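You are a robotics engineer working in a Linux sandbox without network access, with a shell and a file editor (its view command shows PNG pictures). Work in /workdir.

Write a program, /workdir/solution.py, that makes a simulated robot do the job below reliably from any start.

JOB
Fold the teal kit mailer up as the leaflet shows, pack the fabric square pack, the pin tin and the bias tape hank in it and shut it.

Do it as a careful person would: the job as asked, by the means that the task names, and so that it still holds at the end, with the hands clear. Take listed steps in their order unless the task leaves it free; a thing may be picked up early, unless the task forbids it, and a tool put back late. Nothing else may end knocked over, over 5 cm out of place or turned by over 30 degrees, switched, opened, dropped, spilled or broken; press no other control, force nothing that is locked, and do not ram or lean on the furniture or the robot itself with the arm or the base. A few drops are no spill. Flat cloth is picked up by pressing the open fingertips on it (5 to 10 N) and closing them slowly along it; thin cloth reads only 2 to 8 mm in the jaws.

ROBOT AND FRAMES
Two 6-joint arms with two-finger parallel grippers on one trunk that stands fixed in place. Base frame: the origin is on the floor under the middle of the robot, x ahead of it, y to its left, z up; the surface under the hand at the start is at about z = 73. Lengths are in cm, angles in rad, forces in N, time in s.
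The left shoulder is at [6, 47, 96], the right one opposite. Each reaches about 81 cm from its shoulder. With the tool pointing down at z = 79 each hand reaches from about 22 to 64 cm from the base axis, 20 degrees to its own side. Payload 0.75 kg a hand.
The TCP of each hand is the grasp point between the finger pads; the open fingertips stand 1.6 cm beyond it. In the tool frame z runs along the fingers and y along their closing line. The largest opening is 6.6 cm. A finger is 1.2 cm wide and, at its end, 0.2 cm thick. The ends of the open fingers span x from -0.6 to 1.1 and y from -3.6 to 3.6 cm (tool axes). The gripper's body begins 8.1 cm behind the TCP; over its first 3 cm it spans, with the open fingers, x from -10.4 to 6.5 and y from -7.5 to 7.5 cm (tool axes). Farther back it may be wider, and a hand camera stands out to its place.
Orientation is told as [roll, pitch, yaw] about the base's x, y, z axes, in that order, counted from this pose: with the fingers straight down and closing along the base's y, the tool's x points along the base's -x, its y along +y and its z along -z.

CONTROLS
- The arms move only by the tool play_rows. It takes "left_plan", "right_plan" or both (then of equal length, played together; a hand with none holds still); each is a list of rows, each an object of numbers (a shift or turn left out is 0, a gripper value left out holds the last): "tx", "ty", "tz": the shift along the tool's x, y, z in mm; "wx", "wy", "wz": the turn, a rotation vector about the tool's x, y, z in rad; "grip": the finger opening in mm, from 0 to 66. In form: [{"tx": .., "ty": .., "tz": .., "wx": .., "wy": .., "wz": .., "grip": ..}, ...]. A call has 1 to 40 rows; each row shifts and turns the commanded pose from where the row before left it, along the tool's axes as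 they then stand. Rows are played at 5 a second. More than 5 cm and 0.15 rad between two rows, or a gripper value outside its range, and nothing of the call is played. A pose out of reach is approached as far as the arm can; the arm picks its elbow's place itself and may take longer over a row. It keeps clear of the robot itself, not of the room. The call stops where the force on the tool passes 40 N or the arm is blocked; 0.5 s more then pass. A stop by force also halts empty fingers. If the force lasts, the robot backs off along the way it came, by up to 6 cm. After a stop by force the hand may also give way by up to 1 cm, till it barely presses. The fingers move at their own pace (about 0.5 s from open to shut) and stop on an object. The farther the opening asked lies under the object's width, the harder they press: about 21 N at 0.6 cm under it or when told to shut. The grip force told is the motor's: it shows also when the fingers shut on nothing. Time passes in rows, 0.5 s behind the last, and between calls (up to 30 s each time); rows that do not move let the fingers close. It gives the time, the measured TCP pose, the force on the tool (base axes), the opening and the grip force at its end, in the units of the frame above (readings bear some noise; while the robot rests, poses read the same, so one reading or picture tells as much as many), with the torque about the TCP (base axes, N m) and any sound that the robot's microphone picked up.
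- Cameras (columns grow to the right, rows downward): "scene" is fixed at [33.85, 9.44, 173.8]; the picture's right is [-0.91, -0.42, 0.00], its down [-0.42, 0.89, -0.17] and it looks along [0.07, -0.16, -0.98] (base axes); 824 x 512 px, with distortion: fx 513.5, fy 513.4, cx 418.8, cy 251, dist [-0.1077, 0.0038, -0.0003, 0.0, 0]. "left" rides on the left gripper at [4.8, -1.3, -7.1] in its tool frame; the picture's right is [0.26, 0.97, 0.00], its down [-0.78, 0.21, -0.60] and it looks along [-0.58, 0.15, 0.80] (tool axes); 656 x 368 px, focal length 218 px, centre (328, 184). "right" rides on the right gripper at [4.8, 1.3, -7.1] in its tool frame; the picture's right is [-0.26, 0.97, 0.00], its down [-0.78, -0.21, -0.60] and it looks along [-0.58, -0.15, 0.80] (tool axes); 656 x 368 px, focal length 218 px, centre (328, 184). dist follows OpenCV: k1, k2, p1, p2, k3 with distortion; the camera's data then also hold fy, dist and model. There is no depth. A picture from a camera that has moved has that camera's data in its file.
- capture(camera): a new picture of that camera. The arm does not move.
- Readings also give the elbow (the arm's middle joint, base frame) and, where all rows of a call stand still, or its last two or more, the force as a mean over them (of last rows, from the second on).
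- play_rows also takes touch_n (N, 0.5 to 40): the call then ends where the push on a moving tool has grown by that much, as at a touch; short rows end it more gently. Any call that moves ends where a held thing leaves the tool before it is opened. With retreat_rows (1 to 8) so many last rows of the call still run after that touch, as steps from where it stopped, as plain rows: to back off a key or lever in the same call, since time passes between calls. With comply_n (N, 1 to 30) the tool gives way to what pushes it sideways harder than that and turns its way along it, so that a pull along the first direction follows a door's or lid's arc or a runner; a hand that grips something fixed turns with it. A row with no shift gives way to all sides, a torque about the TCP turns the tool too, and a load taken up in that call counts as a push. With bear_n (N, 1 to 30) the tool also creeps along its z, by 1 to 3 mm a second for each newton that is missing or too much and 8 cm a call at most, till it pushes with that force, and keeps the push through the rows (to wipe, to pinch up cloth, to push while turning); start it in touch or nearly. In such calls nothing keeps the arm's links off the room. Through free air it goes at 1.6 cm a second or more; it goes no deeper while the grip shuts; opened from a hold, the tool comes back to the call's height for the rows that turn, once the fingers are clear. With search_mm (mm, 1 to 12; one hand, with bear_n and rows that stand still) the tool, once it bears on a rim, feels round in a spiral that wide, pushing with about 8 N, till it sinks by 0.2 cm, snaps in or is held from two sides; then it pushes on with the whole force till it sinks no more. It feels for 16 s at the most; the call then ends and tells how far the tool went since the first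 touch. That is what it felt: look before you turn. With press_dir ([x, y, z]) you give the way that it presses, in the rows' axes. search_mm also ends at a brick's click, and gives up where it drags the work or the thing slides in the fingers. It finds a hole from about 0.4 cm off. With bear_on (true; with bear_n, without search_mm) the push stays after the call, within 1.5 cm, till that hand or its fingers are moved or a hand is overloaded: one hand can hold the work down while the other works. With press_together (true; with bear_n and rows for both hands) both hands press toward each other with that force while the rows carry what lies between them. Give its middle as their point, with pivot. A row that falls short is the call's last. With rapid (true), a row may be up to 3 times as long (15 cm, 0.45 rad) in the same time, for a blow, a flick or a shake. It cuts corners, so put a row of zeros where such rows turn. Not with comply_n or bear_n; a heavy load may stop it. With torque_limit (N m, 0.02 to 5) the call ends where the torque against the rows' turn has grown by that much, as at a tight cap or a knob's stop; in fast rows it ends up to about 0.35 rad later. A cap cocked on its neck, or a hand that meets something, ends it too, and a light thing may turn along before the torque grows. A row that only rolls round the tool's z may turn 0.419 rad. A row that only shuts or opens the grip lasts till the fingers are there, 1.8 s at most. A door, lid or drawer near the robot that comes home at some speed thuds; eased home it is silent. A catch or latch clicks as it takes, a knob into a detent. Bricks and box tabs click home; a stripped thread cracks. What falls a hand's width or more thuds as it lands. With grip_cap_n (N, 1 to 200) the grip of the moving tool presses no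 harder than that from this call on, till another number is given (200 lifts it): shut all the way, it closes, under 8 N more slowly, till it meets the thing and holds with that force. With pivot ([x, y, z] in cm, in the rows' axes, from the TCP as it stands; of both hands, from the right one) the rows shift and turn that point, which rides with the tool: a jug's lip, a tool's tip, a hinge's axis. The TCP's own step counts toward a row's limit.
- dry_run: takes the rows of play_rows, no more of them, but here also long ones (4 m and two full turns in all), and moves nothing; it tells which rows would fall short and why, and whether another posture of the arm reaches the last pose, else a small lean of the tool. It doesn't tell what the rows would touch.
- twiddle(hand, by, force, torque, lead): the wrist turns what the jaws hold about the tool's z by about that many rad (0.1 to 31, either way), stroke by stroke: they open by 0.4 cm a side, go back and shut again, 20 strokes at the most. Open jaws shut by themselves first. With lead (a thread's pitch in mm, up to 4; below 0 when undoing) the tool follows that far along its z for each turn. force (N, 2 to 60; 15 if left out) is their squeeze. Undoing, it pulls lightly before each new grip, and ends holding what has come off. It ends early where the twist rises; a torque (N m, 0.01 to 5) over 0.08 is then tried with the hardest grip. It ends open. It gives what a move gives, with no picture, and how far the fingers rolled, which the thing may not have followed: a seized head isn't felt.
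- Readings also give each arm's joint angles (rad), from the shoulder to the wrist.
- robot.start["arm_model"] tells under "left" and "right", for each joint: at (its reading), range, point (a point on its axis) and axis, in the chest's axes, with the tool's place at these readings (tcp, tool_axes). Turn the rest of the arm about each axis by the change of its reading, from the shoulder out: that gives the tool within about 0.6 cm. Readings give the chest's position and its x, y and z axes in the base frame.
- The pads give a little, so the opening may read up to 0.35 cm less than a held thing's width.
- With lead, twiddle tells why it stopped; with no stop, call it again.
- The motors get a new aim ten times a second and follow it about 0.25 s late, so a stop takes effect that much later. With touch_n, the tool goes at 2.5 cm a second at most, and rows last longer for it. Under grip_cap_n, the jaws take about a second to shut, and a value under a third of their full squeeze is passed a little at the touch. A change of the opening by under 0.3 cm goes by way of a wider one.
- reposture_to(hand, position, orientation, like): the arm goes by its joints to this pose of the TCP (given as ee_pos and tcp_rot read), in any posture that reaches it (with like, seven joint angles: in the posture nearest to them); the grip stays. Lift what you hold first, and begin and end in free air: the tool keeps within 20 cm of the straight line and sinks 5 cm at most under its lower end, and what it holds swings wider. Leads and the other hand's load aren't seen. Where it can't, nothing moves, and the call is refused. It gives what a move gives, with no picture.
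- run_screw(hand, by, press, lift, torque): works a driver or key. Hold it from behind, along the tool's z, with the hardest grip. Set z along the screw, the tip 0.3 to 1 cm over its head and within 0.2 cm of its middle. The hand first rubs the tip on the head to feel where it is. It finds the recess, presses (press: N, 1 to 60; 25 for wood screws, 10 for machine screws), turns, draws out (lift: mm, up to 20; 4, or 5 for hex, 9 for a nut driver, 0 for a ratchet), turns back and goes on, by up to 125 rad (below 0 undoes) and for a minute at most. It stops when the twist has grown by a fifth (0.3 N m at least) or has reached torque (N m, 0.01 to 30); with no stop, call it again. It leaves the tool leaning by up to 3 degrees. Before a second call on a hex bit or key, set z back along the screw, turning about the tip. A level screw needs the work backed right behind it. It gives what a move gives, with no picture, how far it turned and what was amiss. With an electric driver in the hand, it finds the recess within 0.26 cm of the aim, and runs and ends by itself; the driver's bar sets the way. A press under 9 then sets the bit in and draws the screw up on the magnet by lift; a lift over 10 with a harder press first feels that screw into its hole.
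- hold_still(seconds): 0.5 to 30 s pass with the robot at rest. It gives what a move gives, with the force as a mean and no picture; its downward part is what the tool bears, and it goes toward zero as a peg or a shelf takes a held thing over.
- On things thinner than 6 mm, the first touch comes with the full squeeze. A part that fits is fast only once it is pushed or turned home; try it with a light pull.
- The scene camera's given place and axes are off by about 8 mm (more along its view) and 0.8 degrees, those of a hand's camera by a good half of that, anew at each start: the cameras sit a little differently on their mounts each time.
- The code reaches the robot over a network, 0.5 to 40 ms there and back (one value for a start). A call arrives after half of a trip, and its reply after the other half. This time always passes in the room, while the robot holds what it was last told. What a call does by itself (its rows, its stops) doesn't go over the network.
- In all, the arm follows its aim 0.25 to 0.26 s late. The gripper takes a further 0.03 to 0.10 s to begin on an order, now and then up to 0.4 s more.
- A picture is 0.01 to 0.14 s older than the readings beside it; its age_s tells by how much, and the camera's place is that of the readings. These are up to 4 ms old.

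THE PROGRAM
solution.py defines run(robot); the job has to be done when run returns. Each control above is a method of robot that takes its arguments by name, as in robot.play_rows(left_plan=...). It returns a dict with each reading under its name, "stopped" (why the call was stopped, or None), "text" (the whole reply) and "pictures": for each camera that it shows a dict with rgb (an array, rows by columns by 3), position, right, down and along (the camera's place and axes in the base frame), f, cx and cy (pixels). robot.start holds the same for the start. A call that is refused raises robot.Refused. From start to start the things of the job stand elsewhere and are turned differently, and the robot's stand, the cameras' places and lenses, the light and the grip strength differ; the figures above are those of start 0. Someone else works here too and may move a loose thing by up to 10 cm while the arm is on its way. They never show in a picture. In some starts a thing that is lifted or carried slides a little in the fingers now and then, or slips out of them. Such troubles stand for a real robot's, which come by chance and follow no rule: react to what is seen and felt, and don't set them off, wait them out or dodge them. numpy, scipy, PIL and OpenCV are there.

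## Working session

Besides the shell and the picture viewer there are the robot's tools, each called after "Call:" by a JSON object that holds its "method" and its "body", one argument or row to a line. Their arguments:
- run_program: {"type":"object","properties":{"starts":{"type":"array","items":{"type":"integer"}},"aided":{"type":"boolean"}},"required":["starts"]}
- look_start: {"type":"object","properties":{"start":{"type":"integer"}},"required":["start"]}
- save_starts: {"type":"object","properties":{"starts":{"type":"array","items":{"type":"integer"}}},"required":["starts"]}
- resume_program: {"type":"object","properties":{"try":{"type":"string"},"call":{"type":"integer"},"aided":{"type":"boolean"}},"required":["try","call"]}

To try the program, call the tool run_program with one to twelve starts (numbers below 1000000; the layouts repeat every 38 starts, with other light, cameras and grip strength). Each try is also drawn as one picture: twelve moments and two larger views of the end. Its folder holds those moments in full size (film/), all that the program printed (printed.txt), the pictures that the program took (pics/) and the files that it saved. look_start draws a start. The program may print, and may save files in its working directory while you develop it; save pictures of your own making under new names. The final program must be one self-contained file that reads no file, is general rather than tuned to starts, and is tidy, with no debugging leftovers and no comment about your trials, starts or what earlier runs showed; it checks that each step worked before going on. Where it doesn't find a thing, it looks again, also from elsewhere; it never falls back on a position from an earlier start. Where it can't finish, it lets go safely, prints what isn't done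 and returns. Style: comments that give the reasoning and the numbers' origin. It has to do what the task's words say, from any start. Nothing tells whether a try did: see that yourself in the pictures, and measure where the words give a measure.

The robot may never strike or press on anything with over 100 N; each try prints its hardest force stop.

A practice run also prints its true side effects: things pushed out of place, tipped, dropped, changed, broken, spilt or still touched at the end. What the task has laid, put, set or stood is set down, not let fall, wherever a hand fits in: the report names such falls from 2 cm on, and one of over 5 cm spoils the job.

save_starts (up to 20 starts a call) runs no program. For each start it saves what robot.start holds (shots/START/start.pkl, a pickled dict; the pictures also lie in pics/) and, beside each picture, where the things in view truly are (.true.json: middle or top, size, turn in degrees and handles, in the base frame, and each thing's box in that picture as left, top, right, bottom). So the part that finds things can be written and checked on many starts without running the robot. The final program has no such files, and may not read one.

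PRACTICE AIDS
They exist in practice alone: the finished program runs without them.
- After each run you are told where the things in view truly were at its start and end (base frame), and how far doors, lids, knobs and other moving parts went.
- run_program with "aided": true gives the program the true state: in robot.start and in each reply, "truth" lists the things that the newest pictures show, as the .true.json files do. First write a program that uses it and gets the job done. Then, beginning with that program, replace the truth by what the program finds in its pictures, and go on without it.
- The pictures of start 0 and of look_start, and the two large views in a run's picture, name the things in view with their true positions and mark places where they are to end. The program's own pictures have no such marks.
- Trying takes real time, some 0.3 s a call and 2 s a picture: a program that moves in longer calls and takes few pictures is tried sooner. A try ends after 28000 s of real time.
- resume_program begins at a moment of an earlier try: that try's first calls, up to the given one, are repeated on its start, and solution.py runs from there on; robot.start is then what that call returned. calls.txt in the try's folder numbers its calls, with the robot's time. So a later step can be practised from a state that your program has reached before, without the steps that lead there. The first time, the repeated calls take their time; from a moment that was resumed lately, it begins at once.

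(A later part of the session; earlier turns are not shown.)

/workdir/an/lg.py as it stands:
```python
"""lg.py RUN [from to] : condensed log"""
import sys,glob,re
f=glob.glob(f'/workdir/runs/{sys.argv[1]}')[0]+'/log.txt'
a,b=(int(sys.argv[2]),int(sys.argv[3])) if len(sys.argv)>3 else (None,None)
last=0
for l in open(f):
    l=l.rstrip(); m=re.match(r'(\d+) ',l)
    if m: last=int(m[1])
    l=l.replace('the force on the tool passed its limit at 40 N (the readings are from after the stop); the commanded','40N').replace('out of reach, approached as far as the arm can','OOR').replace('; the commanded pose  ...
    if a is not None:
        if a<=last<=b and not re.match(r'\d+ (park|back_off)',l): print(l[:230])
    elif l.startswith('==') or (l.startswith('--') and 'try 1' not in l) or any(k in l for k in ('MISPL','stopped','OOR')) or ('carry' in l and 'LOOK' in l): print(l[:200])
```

```bash
cd /workdir && ls runs | tail -40 | tr '\n' ' '; echo; for r in runs/080_* runs/079_*; do echo "#### $r"; grep -E "lift:|^== lift|^== stand the back" $r/log.txt | awk '/^== lift/{printf "\n%s %s: ", $4,$5} / g[0-9]/{l[n++%8]=$0; if ($0 ~ /g6\.(5|6)[0-9]/ && last ~ /lift/ ) {} } {last=$0} /LOOK s/{printf "%s ", $NF}' ; echo; done
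```

```text
058_start12 059_start12 060_start12 061_start12 062_start12 063_start12 064_start12 065_start12 066_start12 067_start12 068_start12 069_start12 070_start12 071_start12 072_start12 073_start12 074_start12 075_start12 076_start12 077_start12 078_start12 079_start12 080_start0 080_start1 080_start12 080_start16 080_start30 080_start33 081_start0 081_start1 081_start12 081_start13 081_start16 081_start18 081_start2 081_start22 081_start30 081_start33 081_start37 081_start5 
#### runs/080_start0

left inner: [LI=19] [LI=33] 
right inner: [RI=20] [RI=35] 
right wing: [RW=17] [RW=27] 
back wall: 
front panel: [F=1] [F=20] [F=33] 
#### runs/080_start1

left inner: [LI=11] [LI=27] 
right inner: [RI=20] [RI=37] 
right wing: [RW=17] [RW=28] 
back wall: 
front panel: [F=19] [F=33] 
#### runs/080_start12

left inner: [LI=15] [LI=32] 
right inner: [RI=21] [RI=36] 
right wing: [RW=15] [RW=26] 
back wall: 
front panel: [F=21] [F=34] 
#### runs/080_start16

left inner: [LI=16] [LI=31] 
right inner: [RI=22] [RI=36] 
right wing: [RW=17] [RW=27] 
back wall: 
front panel: -0.0,0.4,-0.1 
#### runs/080_start30

left inner: [LI=16] [LI=16] [LI=16] 
#### runs/080_start33

left inner: [LI=20] [LI=34] 
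right inner: [RI=20] [RI=34] 
right wing: [RW=15] [RW=26] 
back wall: 
front panel: [F=21] [F=34] 
#### runs/079_start12
grep: runs/079_start12/log.txt: No such file or directory
```

```bash
cd /workdir && for s in 0 13 18 2 22 33 5 12 1 30; do echo "#### $s"; grep -E "lift:122[027]|^== lift" runs/081_start$s/log.txt | sed -e 's/|[^|]*|//' | awk '/^== lift/{print $4,$5} /lift:1220/{a=$4" e "$6" F "$8" "$9} /lift:1222/{b=$9} /lift:1227/{print "   ",a,b,$9,$10}' ; done | head -130
```

```text
#### 0
left inner
    -0.4,15.7,0.5 e -0.4,0.0,0.2 F -2,-3,24 g6.29 g6.04 g5.80 LI=30
    -0.0,15.7,0.5 e -0.0,0.0,0.1 F 1,2,20 g6.15 g5.99 g5.43 LI=39
right inner
    0.3,-16.3,0.4 e 0.2,-0.6,0.1 F 3,-5,26 g6.31 g5.85 g5.78 RI=29
    0.5,-15.5,0.4 e 0.5,0.2,0.1 F 3,-1,16 g5.96 g5.87 g4.95 RI=43
right wing
    18.2,-8.4,0.3 e -0.1,-0.9,-0.0 F -7,-6,28 g5.84 g5.29 g5.14 RW=25
    18.5,-7.6,0.4 e 0.2,-0.1,0.0 F 10,1,16 g5.59 g5.40 g4.73 RW=32
back wall
front panel
    -5.7,-3.9,0.4 e -0.8,0.0,0.1 F -7,-9,27 g6.60 g6.05 g6.00 F=28
    -4.9,-3.5,0.5 e 0.1,0.5,0.1 F 0,2,19 g6.29 g6.07 g5.07 F=44
#### 13
left inner
    -0.1,15.9,0.5 e -0.1,0.2,0.1 F -6,-7,24 g6.37 g6.09 g5.80 LI=30
    0.1,15.4,0.4 e 0.1,-0.3,0.0 F 1,2,22 g6.15 g6.08 g5.20 LI=42
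right inner
    0.5,-16.7,0.5 e 0.4,-1.0,0.2 F 2,-9,31 g6.62 g5.80 g5.78 RI=30
    0.5,-15.6,0.5 e 0.5,0.1,0.2 F 0,-2,18 g5.97 g5.86 g5.16 RI=42
right wing
    18.6,-8.7,0.6 e 0.2,-1.2,0.3 F -5,-5,27 g5.84 g5.04 g5.01 RW=25
    18.6,-7.5,0.5 e 0.2,0.0,0.2 F 2,0,21 g5.68 g5.56 g4.85 RW=32
back wall
front panel
    -5.0,-3.8,0.5 e -0.1,0.1,0.2 F -1,1,24 g6.52 g6.05 g6.03 F=28
    -4.5,-3.8,0.4 e 0.5,0.2,0.1 F 5,5,17 g6.30 g6.25 g5.33 F=41
#### 18
left inner
    -0.1,15.7,0.3 e -0.1,0.0,-0.1 F -1,-2,20 g6.12 g6.02 g5.75 LI=30
    -0.1,15.5,0.3 e -0.1,-0.2,-0.1 F 5,11,20 g6.16 g6.08 g4.95 LI=42
right inner
    0.2,-16.7,0.4 e 0.2,-1.0,0.1 F 0,-5,24 g6.60 g6.52 g0.00 
    0.1,-17.0,0.4 e -0.0,-1.2,0.1 F -7,-11,33 g6.60 g5.55 g5.53 RI=30
    0.3,-15.7,0.5 e 0.2,-0.0,0.2 F 3,-0,20 g5.99 g5.90 g5.10 RI=41
right wing
    18.5,-8.1,0.5 e 0.2,-0.6,0.2 F -2,-4,23 g5.83 g5.48 g5.08 RW=25
    18.5,-7.3,0.4 e 0.2,0.2,0.1 F 3,-0,18 g5.60 g5.46 g4.66 RW=33
back wall
front panel
    -5.7,-3.7,0.4 e -0.8,0.2,0.1 F -6,-2,24 g6.54 g5.97 g5.96 F=28
    -4.6,-3.8,0.4 e 0.3,0.2,0.1 F -3,-2,23 g6.26 g6.09 g5.17 F=44
#### 2
left inner
    0.1,15.7,0.5 e 0.1,0.0,0.2 F 1,2,20 g6.09 g5.93 g5.77 LI=30
    0.4,15.8,0.5 e 0.4,0.1,0.1 F 1,1,18 g6.09 g5.99 g5.41 LI=38
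right inner
    0.2,-15.7,0.5 e 0.2,0.0,0.2 F -1,0,26 g6.56 g6.53 g6.30 RI=31
    -0.0,-15.7,0.5 e -0.1,-0.0,0.2 F 0,-0,25 g5.90 g5.86 g5.08 RI=43
right wing
    18.6,-8.6,0.6 e 0.2,-1.1,0.2 F 1,-3,21 g5.82 g5.11 g5.11 RW=25
    18.7,-7.6,0.5 e 0.3,-0.1,0.1 F 7,0,19 g5.58 g5.47 g4.75 RW=33
back wall
front panel
    -5.2,-3.8,0.4 e -0.3,0.2,0.1 F -1,3,22 g6.51 g5.89 g5.90 F=28
    -4.8,-3.9,0.4 e 0.2,0.1,0.1 F -1,1,25 g6.29 g6.22 g5.48 F=39
#### 22
left inner
    -0.1,15.7,0.3 e -0.1,-0.0,-0.1 F -0,0,21 g6.16 g5.82 g5.78 LI=30
    0.1,15.6,0.2 e 0.1,-0.1,-0.2 F -1,-0,18 g6.20 g6.10 g5.36 LI=40
right inner
    -0.3,-15.8,0.1 e -0.3,-0.1,-0.1 F 2,-1,15 g6.21 g5.82 g5.82 RI=29
    0.2,-15.5,0.1 e 0.2,0.2,-0.2 F 1,-0,15 g6.09 g5.92 g5.09 RI=42
right wing
    18.1,-7.5,0.2 e -0.2,0.0,-0.2 F -3,-1,17 g5.81 g5.62 g5.06 RW=25
    18.4,-7.5,0.1 e 0.0,0.0,-0.2 F -1,-1,17 g5.65 g5.49 g4.89 RW=32
    18.4,-7.5,0.2 e 0.0,-0.0,-0.2 F 8,0,17 g5.38 g5.04 g3.96 RW=46
back wall
front panel
    -5.7,-3.8,0.3 e -0.7,0.2,0.0 F -5,-1,24 g6.55 g6.10 g5.97 F=29
    -4.7,-3.8,0.3 e 0.3,0.2,0.0 F -0,1,21 g6.27 g6.21 g5.36 F=40
#### 33
left inner
    -0.0,16.1,0.6 e -0.0,0.4,0.2 F -4,-5,21 g6.35 g6.24 g5.76 LI=31
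    0.2,15.7,0.5 e 0.2,0.0,0.1 F 5,7,22 g6.07 g5.97 g5.29 LI=41
right inner
    0.4,-16.6,0.4 e 0.4,-0.9,0.1 F 5,-6,21 g6.59 g6.51 g0.00 
    0.2,-16.7,0.4 e 0.1,-1.0,0.1 F -4,-7,29 g6.59 g6.54 g0.00 
    -0.1,-16.8,0.4 e -0.2,-1.1,0.2 F -5,-9,30 g6.60 g6.48 g0.01 
    0.1,-16.0,0.5 e 0.1,-0.3,0.2 F 4,-2,21 g6.23 g6.17 g5.78 RI=30
    0.3,-15.6,0.4 e 0.2,0.1,0.1 F 4,0,24 g6.05 g5.99 g5.22 RI=42
right wing
    18.4,-8.4,0.6 e 0.1,-0.9,0.3 F -5,-5,22 g5.79 g5.43 g5.08 RW=25
    18.5,-7.5,0.5 e 0.2,-0.0,0.1 F 6,1,19 g5.58 g5.43 g4.79 RW=32
back wall
front panel
    -5.7,-3.7,0.5 e -0.8,0.2,0.2 F -9,-2,29 g6.51 g5.99 g5.97 F=29
    -4.7,-3.8,0.5 e 0.3,0.2,0.2 F -3,-2,24 g6.18 g6.15 g5.46 F=38
#### 5
left inner
    -0.1,15.8,0.5 e -0.1,0.1,0.1 F 5,8,20 g6.16 g6.06 g5.78 LI=30
    0.1,15.5,0.4 e 0.1,-0.2,-0.0 F 7,10,18 g6.12 g5.97 g5.42 LI=39
right inner
    -0.1,-15.7,0.2 e -0.1,-0.0,-0.1 F 2,0,18 g6.60 g6.26 g5.77 RI=29
    0.2,-15.5,0.2 e 0.2,0.2,-0.1 F 1,-1,18 g6.00 g5.87 g5.23 RI=41
right wing
    18.3,-8.5,0.3 e -0.1,-1.0,-0.1 F -5,-4,22 g5.84 g5.68 g0.00 
    18.1,-7.3,0.3 e -0.2,0.2,-0.1 F 5,1,20 g5.77 g5.51 g5.06 RW=25
    18.4,-7.6,0.3 e 0.1,-0.1,-0.0 F -1,-1,19 g5.65 g5.52 g4.88 RW=32
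    18.3,-7.4,0.3 e -0.0,0.1,-0.1 F 6,1,16 g5.36 g5.22 g4.22 RW=42
back wall
front panel
    -5.5,-3.9,0.4 e -0.6,0.1,0.1 F -8,-0,25 g6.52 g5.85 g5.83 F=28
    -4.7,-3.9,0.4 e 0.3,0.1,0.0 F 2,2,21 g6.30 g6.25 g5.48 F=38
#### 12
left inner
    -0.1,15.9,0.4 e -0.1,0.2,0.1 F -6,-11,23 g6.24 g6.10 g5.78 LI=30
    -0.1,15.7,0.5 e -0.1,0.0,0.1 F -2,-2,19 g6.03 g5.93 g5.24 LI=40
right inner
    0.4,-16.8,0.5 e 0.3,-1.1,0.2 F 4,-6,30 g6.60 g6.54 g0.02 
    0.4,-16.7,0.6 e 0.3,-1.0,0.3 F 3,-6,29 g6.61 g6.44 g0.06 
    0.3,-16.8,0.5 e 0.3,-1.1,0.2 F 3,-6,31 g6.62 g6.54 g0.00 
    0.3,-16.7,0.6 e 0.2,-1.0,0.3 F -1,-6,34 g6.63 g6.55 g0.00 
    0.1,-16.6,0.6 e 0.1,-0.9,0.3 F -3,-7,28 g6.60 g6.58 g0.02 
    0.2,-16.8,0.6 e 0.1,-1.1,0.4 F -0,-7,38 g6.60 g5.73 g5.72 RI=31
    0.4,-15.5,0.6 e 0.4,0.2,0.3 F 4,0,24 g5.96 g5.90 g5.11 RI=41
right wing
    18.5,-8.4,0.8 e 0.1,-0.9,0.4 F -0,-3,26 g5.85 g5.79 g0.00 
    18.4,-8.5,0.6 e 0.0,-1.0,0.3 F -2,-5,26 g5.82 g5.65 g0.01 
    18.4,-8.4,0.7 e 0.1,-0.9,0.4 F -6,-5,27 g5.88 g5.85 g0.01 
    18.5,-8.5,0.7 e 0.1,-1.0,0.3 F 4,-2,25 g5.78 g5.58 g0.01 
    18.6,-8.5,0.7 e 0.2,-1.0,0.3 F -10,-7,28 g5.87 g5.80 g0.00 
    18.5,-8.6,0.6 e 0.1,-1.1,0.3 F -5,-6,24 g5.86 g5.04 g5.06 RW=24
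    18.6,-7.3,0.7 e 0.3,0.2,0.3 F 3,0,23 g5.67 g5.57 g4.87 RW=32
    18.5,-7.4,0.6 e 0.2,0.1,0.2 F 8,2,22 g5.35 g5.25 g0.24 RW=101
back wall
front panel
    -5.2,-3.8,0.5 e -0.2,0.1,0.2 F -5,-0,30 g6.52 g6.46 g0.00 
    -5.2,-3.8,0.5 e -0.3,0.2,0.2 F -5,-1,31 g6.47 g5.75 g5.73 F=28
```

```bash
cd /workdir && python an/lg.py 081_start12 175 345 | grep -v "press_on\|let_go" | cut -c1-190
```

```text
175 lift:1230 r 17.6,-6.0,5.2 e -0.3,-0.3,0.3 F -1,-0,-5 g6.58 |32.5,-17.9,6.0,0.1,0.0| RI=32
177 lift:1231 LOOK s(0.83,0.00) r(0.85,0.00) ok 32.2,-17.9,6.0 err -0.3,0.0,0.0 [RW=0]
-- try 5 call 177
178 lift:1217 r 18.2,-9.0,2.3 e 0.1,-0.2,0.1 F 3,2,3 g5.80
179 lift:1218 LOOK r(0.89,0.00) ok 32.2,-17.8,6.2 err -0.3,0.1,0.2
180 lift:1219 r 18.3,-8.5,1.3 e 0.0,0.1,-0.0 F -10,-4,3 g5.80
181 lift:1220 r 18.6,-8.5,0.7 e 0.2,-1.0,0.3 F -10,-7,28 g5.87
182 lift:1222 r 18.6,-8.6,0.7 e 0.2,-1.1,0.4 F -6,-5,26 g5.80
183 lift:1227 r 17.7,-6.8,-0.4 e -0.6,0.7,-0.8 F 7,7,5 g0.00 |32.3,-18.4,4.0,0.1,0.0|
184 lift:1230 r 18.1,-5.6,5.0 e 0.2,-0.0,0.0 F 0,0,-6 g6.61 |33.0,-17.4,6.0,0.1,0.0|
186 lift:1231 LOOK s(0.83,0.00) r(0.84,0.00) ok 32.7,-17.3,6.7 err -0.3,0.1,0.7 [RW=0]
-- try 6 call 186
191 carry:1131 r -1.2,-4.0,0.6 e 0.4,0.3,0.3 F 1,1,3 g6.23 |32.3,-17.9,6.0,0.0,0.0|
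193 carry:1134 LOOK s(0.81,0.00) r(0.98,0.00) ok 32.0,-18.1,6.6 err -0.3,-0.2,0.6
194 arrange:1156 r -0.5,-3.3,0.6 e 0.4,0.3,0.3 F 2,2,19 g6.21
196 lift:1217 r 18.1,-8.6,2.2 e -0.0,0.2,0.0 F -10,-3,3 g5.78
197 lift:1218 LOOK r(0.89,0.00) ok 32.0,-17.8,6.8 err -0.3,0.1,0.8
198 lift:1219 r 18.3,-8.6,1.2 e 0.1,0.0,-0.1 F -9,-3,4 g5.78
199 lift:1220 r 18.5,-8.6,0.6 e 0.1,-1.1,0.3 F -5,-6,24 g5.86
200 lift:1222 r 18.5,-8.1,0.7 e 0.2,-0.6,0.4 F 0,-3,24 g5.04
201 lift:1227 r 18.6,-8.4,0.8 e 0.2,-0.5,0.5 F 6,3,12 g5.06 RW=24
202 lift:1230 r 17.6,-5.8,5.0 e -0.2,0.2,0.0 F -1,-1,-5 g6.61 |32.1,-17.9,7.0,0.1,0.0| RW=15
204 lift:1231 LOOK s(0.83,0.00) r(0.85,0.00) ok 31.8,-17.9,7.9 err -0.3,0.0,0.9 [RW=15]
-- try 7 call 204
205 lift:1217 r 18.2,-8.9,3.8 e 0.1,-0.3,-0.0 F 2,0,3 g5.70
206 lift:1218 LOOK r(0.87,0.00) ok 31.8,-17.7,7.8 err -0.3,0.2,0.8
207 lift:1219 r 18.3,-8.7,1.5 e 0.1,-0.1,0.0 F -7,-3,2 g5.70
208 lift:1220 r 18.6,-7.3,0.7 e 0.3,0.2,0.3 F 3,0,23 g5.67 |32.2,-17.7,8.0,0.1,0.0|
209 lift:1222 r 18.6,-7.3,0.6 e 0.2,0.2,0.2 F 3,1,23 g5.57
210 lift:1227 r 18.5,-7.7,0.6 e 0.2,-0.1,0.3 F 8,3,10 g4.87 RW=32
211 lift:1230 r 17.8,-6.1,5.3 e -0.0,0.1,0.2 F -1,-1,-5 g6.55 RW=27
213 lift:1231 LOOK s(0.83,0.00) r(0.84,0.00) ok 31.9,-17.6,9.0 err -0.2,0.0,1.0 [RW=26]
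-- try 8 call 213
214 lift:1217 r 18.0,-8.6,4.8 e 0.0,-0.0,0.1 F 2,1,3 g5.36
215 lift:1218 LOOK r(0.86,0.00) ok 31.8,-17.4,8.9 err -0.3,0.2,0.9
216 lift:1219 r 18.3,-8.7,1.5 e 0.1,-0.1,-0.0 F -9,-4,3 g5.36
217 lift:1220 r 18.5,-7.4,0.6 e 0.2,0.1,0.2 F 8,2,22 g5.35 |32.2,-17.5,9.0,0.1,0.0|
218 lift:1222 r 18.6,-7.4,0.7 e 0.2,0.2,0.3 F 5,1,22 g5.25
219 lift:1227 r 17.7,-6.3,0.3 e -0.5,1.2,-0.1 F 5,7,10 g0.24 |31.7,-18.2,8.0,0.1,0.0| RW=101
220 lift:1230 r 17.7,-6.4,5.2 e -0.1,0.1,-0.0 F -0,0,-5 g6.61 |32.1,-17.6,8.0,0.1,0.0| RW=57
222 lift:1231 LOOK s(0.83,0.00) r(0.84,0.00) ok 32.0,-17.5,9.1 err -0.1,0.1,1.1 [RW=56]
== lift the back wall call 222 t 513.2
-- try 1 call 222
227 carry:1131 r 2.3,-5.5,0.5 e -0.3,0.9,0.2 F -4,4,15 g6.16 |33.4,-18.4,10.0,0.0,0.0|
229 carry:1134 LOOK s(0.81,0.00) r(0.99,0.00) ok 33.2,-18.4,10.1 err -0.2,-0.0,0.1
230 arrange:1156 r 1.1,-4.4,0.6 e -0.2,0.9,0.3 F 4,8,18 g6.14
231 carry:1131 r 2.3,-6.2,0.6 e -0.3,0.8,0.3 F -3,1,16 g6.19 |33.8,-18.8,10.0,0.0,0.0|
233 carry:1134 LOOK s(0.82,0.00) r(0.99,0.00) ok 33.7,-18.9,10.9 err -0.1,-0.1,0.9
234 arrange:1156 r 1.8,-5.8,0.6 e -0.2,0.8,0.3 F 3,6,19 g6.18
235 carry:1131 r 1.6,-9.2,0.6 e 0.1,0.3,0.3 F -4,-0,5 g6.19 |34.2,-21.8,11.0,0.0,0.0|
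237 carry:1134 LOOK s(0.81,0.00) r(0.99,0.00) ok 34.0,-21.7,11.5 err -0.2,0.1,0.5
238 arrange:1156 r 1.8,-6.4,0.6 e 0.2,0.3,0.3 F -2,1,22 g6.20
245 swing_lid:1248 r 18.5,-15.2,3.9 e 0.0,0.2,-0.1 F 2,-1,3 g6.61 H -0,8,27
246 swing_lid:1249 LOOK r(0.93,0.00) ok 34.3,-21.4,11.5 err 0.1,0.4,0.5
247 swing_lid:1252 r 18.4,-10.9,2.6 e -0.0,-0.1,0.2 F -14,2,4 g1.03 H 0,6,27 RW=52
248 swing_lid:1256 r 18.3,-10.7,2.7 e -0.1,-0.1,0.1 F -16,3,5 g0.22 H 0,5,27 RW=44
249 swing_lid:1261 r 7.8,-11.6,12.9 e 0.2,-0.2,0.1 F 9,-1,-8 g0.22 H 1,5,26 |34.0,-21.8,11.0,0.2,0.0| RW=14 L=7
251 swing_lid:1263 r 14.1,-11.3,9.8 e -0.1,-0.2,0.0 F -11,2,4 g0.19 H 0,4,27 RW=26 L=2 B=39
254 swing_lid:1265 LOOK s(0.82,0.01) r(0.96,0.00) ok 34.2,-21.5,11.0 err 0.2,0.4,-0.0 [B=35]
== lift the front panel call 254 t 580.7
-- try 1 call 254
261 carry:1131 r 2.9,-3.1,0.6 e -0.3,0.3,0.3 F -3,1,15 g6.16 |36.9,-21.4,10.0,0.0,0.0| B=32
263 carry:1134 LOOK s(0.81,0.00) r(0.99,0.00) ok 36.8,-21.2,10.9 err -0.1,0.2,0.9
264 arrange:1156 r 0.0,-3.0,0.6 e -0.3,0.3,0.3 F 2,2,20 g6.14
266 lift:1217 r -6.2,-4.1,2.1 e 0.1,-0.0,-0.1 F 1,2,3 g6.58
267 lift:1218 LOOK r(0.99,0.01) ok 36.8,-21.3,10.6 err -0.1,0.1,0.6
268 lift:1219 r -6.2,-4.1,1.2 e -0.1,-0.1,0.0 F 1,-0,4 g6.58
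269 lift:1220 r -5.2,-3.8,0.5 e -0.2,0.1,0.2 F -5,-0,30 g6.52 |37.7,-21.2,10.0,0.0,0.0|
270 lift:1222 r -5.2,-3.9,0.5 e -0.2,0.1,0.2 F -5,1,32 g6.46
271 lift:1227 r -5.3,-4.3,-0.5 e -0.2,-0.3,-0.8 F 7,3,-5 g0.00 |37.0,-21.6,10.0,0.0,0.0|
272 lift:1230 r -2.8,-3.9,4.8 e -0.0,0.1,0.0 F -1,-0,-6 g6.59 |39.1,-20.6,11.0,0.1,0.0|
274 lift:1231 LOOK s(0.81,0.01) r(0.99,0.00) ok 38.9,-20.5,10.9 err -0.2,0.1,-0.1 RW:28/32 [F=1]
-- try 2 call 274
275 lift:1217 r -6.3,-4.2,2.2 e -0.1,-0.2,0.0 F 3,0,3 g6.59
276 lift:1218 LOOK r(0.99,0.01) ok 39.1,-20.5,11.1 err -0.0,0.1,0.1
277 lift:1219 r -6.1,-3.9,1.3 e -0.0,0.0,0.1 F -6,-3,4 g6.59
278 lift:1220 r -5.2,-3.8,0.5 e -0.3,0.2,0.2 F -5,-1,31 g6.47 |39.8,-20.4,10.0,0.1,0.0|
279 lift:1222 r -4.8,-3.9,0.5 e 0.2,0.1,0.2 F -2,1,27 g5.75
280 lift:1227 r -5.1,-3.8,0.7 e 0.3,0.2,0.4 F 3,1,17 g5.73 F=28
281 lift:1230 r -3.4,-4.2,4.8 e -0.2,-0.2,-0.0 F -2,-0,-5 g6.61 F=19
283 lift:1231 LOOK s(0.81,0.00) r(0.99,0.00) ok 39.6,-20.3,10.5 err -0.1,0.2,0.5 RW:29/32 [F=18]
-- try 3 call 283
284 lift:1217 r -5.8,-3.9,4.2 e 0.3,0.1,-0.0 F 2,1,4 g6.61
285 lift:1218 LOOK r(0.99,0.00) ok 39.7,-20.4,10.6 err -0.0,0.1,0.6
286 lift:1219 r -5.9,-4.2,1.6 e 0.2,-0.2,0.1 F 1,2,3 g6.61
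287 lift:1220 r -4.7,-3.8,0.5 e 0.2,0.2,0.2 F -0,1,22 g6.59
288 lift:1222 r -4.7,-3.8,0.5 e 0.2,0.1,0.1 F 2,1,23 g6.48
289 lift:1227 r -4.8,-3.8,0.5 e 0.1,0.2,0.2 F 5,1,12 g5.53 |40.1,-20.4,11.0,0.0,0.0| F=38
290 lift:1230 r -3.1,-3.8,4.9 e 0.1,0.2,-0.1 F -1,0,-6 g6.61 F=32 L=-1
292 lift:1231 LOOK s(0.80,0.00) r(0.99,0.00) ok 40.1,-20.1,10.6 err -0.1,0.3,0.6 [F=32]
== stand the back wall up call 292 t 675.1
-- try 1 call 292
298 swing_lid:1248 r 17.2,-16.0,10.0 e -0.2,0.1,0.3 F -5,0,2 g4.01 H 1,1,24 right hand OOR: row 35 (row 35: joint 2 at its end (1 is at the shoulder); short by 0.4 cm and 0.
299 swing_lid:1249 LOOK r(0.95,0.00) ok 40.3,-20.1,10.4 err 0.1,0.3,0.4
300 swing_lid:1254 r 16.2,-11.3,7.2 e -0.1,0.2,-0.2 F 24,-3,-6 g2.00 H 0,1,25
301 swing_lid:1256 r 15.6,-10.8,8.1 e -0.1,0.2,-0.1 F 23,-2,-5 g0.22 H 1,2,25
302 swing_lid:1261 r -4.5,-11.5,7.9 e 0.3,0.0,0.3 F 7,1,6 g0.23 H 0,0,23 |39.9,-20.5,9.0,0.1,0.0| RW=-3 LBE=-2
304 swing_lid:1263 r 6.4,-11.4,12.8 e -0.2,0.1,-0.1 F -10,3,3 g0.16 H -0,-1,24 RW=10 L=1
307 swing_lid:1265 LOOK s(0.76,0.01) r(0.93,0.01) ok 40.0,-20.2,9.9 err 0.1,0.3,0.9 [B=82]
== stand the front wall up call 307 t 738.9
-- try 1 call 307
308 bend:1183 r -12.4,-3.4,5.5 e -0.2,-0.2,-0.1 F 2,0,4 g3.57 H 1,-0,25 B=81
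309 bend:1184 LOOK r(0.99,0.01) ok 39.9,-20.2,9.8 err 0.0,0.3,0.8
310 bend:1187 r -2.1,-2.3,3.1 e -0.5,0.2,0.6 F -18,-9,24 g3.71 H 1,1,24 |40.1,-20.5,10.0,0.0,0.0| F=140 LFE=-4 RFE=-4
312 bend:1189 r -7.8,-3.4,9.6 e 0.0,-0.1,-0.1 F -0,-0,-6 g3.62 H -0,1,26 LFE=-11 F=88 RFE=-11
314 bend:1190 LOOK s(0.69,0.00) r(0.98,0.00) ok 40.3,-20.2,11.0 err 0.1,0.2,1.0 LFE:-0/-11 [F=87]
== fold the left back ear in call 314 t 778.2
-- try 1 call 314
317 pinch_wall:1073 r -5.7,-5.6,8.3 e -0.1,0.1,0.0 F 2,0,3 g4.01
318 pinch_wall:1074 LOOK r(0.98,0.00) ok 40.3,-20.1,10.8 err 0.1,0.4,0.8
319 pinch_wall:1076 r -5.6,-3.1,3.7 e 0.0,-0.1,0.1 F 0,-1,11 g0.18 F=90 B=80
320 carry:1131 r -5.0,-0.3,3.7 e 0.1,-0.1,0.1 F 2,0,9 g0.20 |40.3,-17.7,10.0,0.0,0.0|
322 carry:1134 LOOK s(0.73,0.00) r(0.98,0.00) ok 40.4,-17.5,10.2 err 0.1,0.2,0.2
323 arrange:1156 r -5.5,-2.9,3.7 e 0.1,-0.1,0.2 F 3,1,14 g0.20
324 carry:1131 r -6.9,-2.6,3.7 e 0.2,-0.1,0.1 F 0,0,-1 g0.20 |38.9,-17.6,10.0,0.0,0.0| B=78
326 carry:1134 LOOK s(0.73,0.00) r(0.98,0.00) ok 39.0,-17.5,10.9 err 0.1,0.1,0.9
327 arrange:1156 r -5.5,-2.9,3.7 e 0.2,-0.2,0.1 F 2,1,11 g0.20
328 bend:1183 l 8.9,15.5,3.6 e -0.1,0.0,0.0 F -9,11,5 g0.00 H 2,2,12
329 bend:1184 LOOK l(0.91,0.00) ok 38.9,-17.2,10.7 err 0.0,0.4,0.7
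330 bend:1187 l 3.0,6.7,2.6 e 0.2,0.2,-0.2 F -2,14,5 g0.00 H 3,2,12 LBE=135 B=74
332 bend:1189 l 2.3,14.5,6.1 e -0.0,-0.0,0.1 F 5,-11,-6 g0.00 H 1,1,12 LBE=80 B=70
334 bend:1190 LOOK s(0.71,0.01) l(0.93,0.00) ok 39.0,-17.4,10.7 err 0.1,0.3,0.7 LBE:76/80 [LBE=76]
== fold the left front ear in call 334 t 832.6
-- try 1 call 334
335 bend:1183 l -8.2,14.4,7.1 e 0.2,-0.1,0.1 F -2,8,3 g0.00 H 2,2,13
336 bend:1184 LOOK l(0.96,0.00) ok 39.1,-17.6,11.3 err 0.2,0.1,1.3
337 bend:1187 l -2.7,6.2,3.3 e 0.3,0.3,-0.2 F -6,16,3 g0.00 H 1,1,13 LFE=142
339 bend:1189 l -2.4,13.9,7.1 e -0.1,-0.0,0.0 F 4,-11,-6 g0.00 H 1,1,13 LFE=84
341 bend:1190 LOOK s(0.69,0.01) l(0.90,0.00) ok 39.0,-17.6,10.7 err 0.1,0.1,0.7 [LFE=85]
== fold the right back ear in call 341 t 853.8
-- try 1 call 341
344 pinch_wall:1073 l -5.6,5.9,8.2 e 0.1,0.1,-0.1 F -4,16,1 g3.99
345 pinch_wall:1074 LOOK l(0.97,0.00) ok 39.0,-17.5,10.6 err 0.1,0.2,0.6
```

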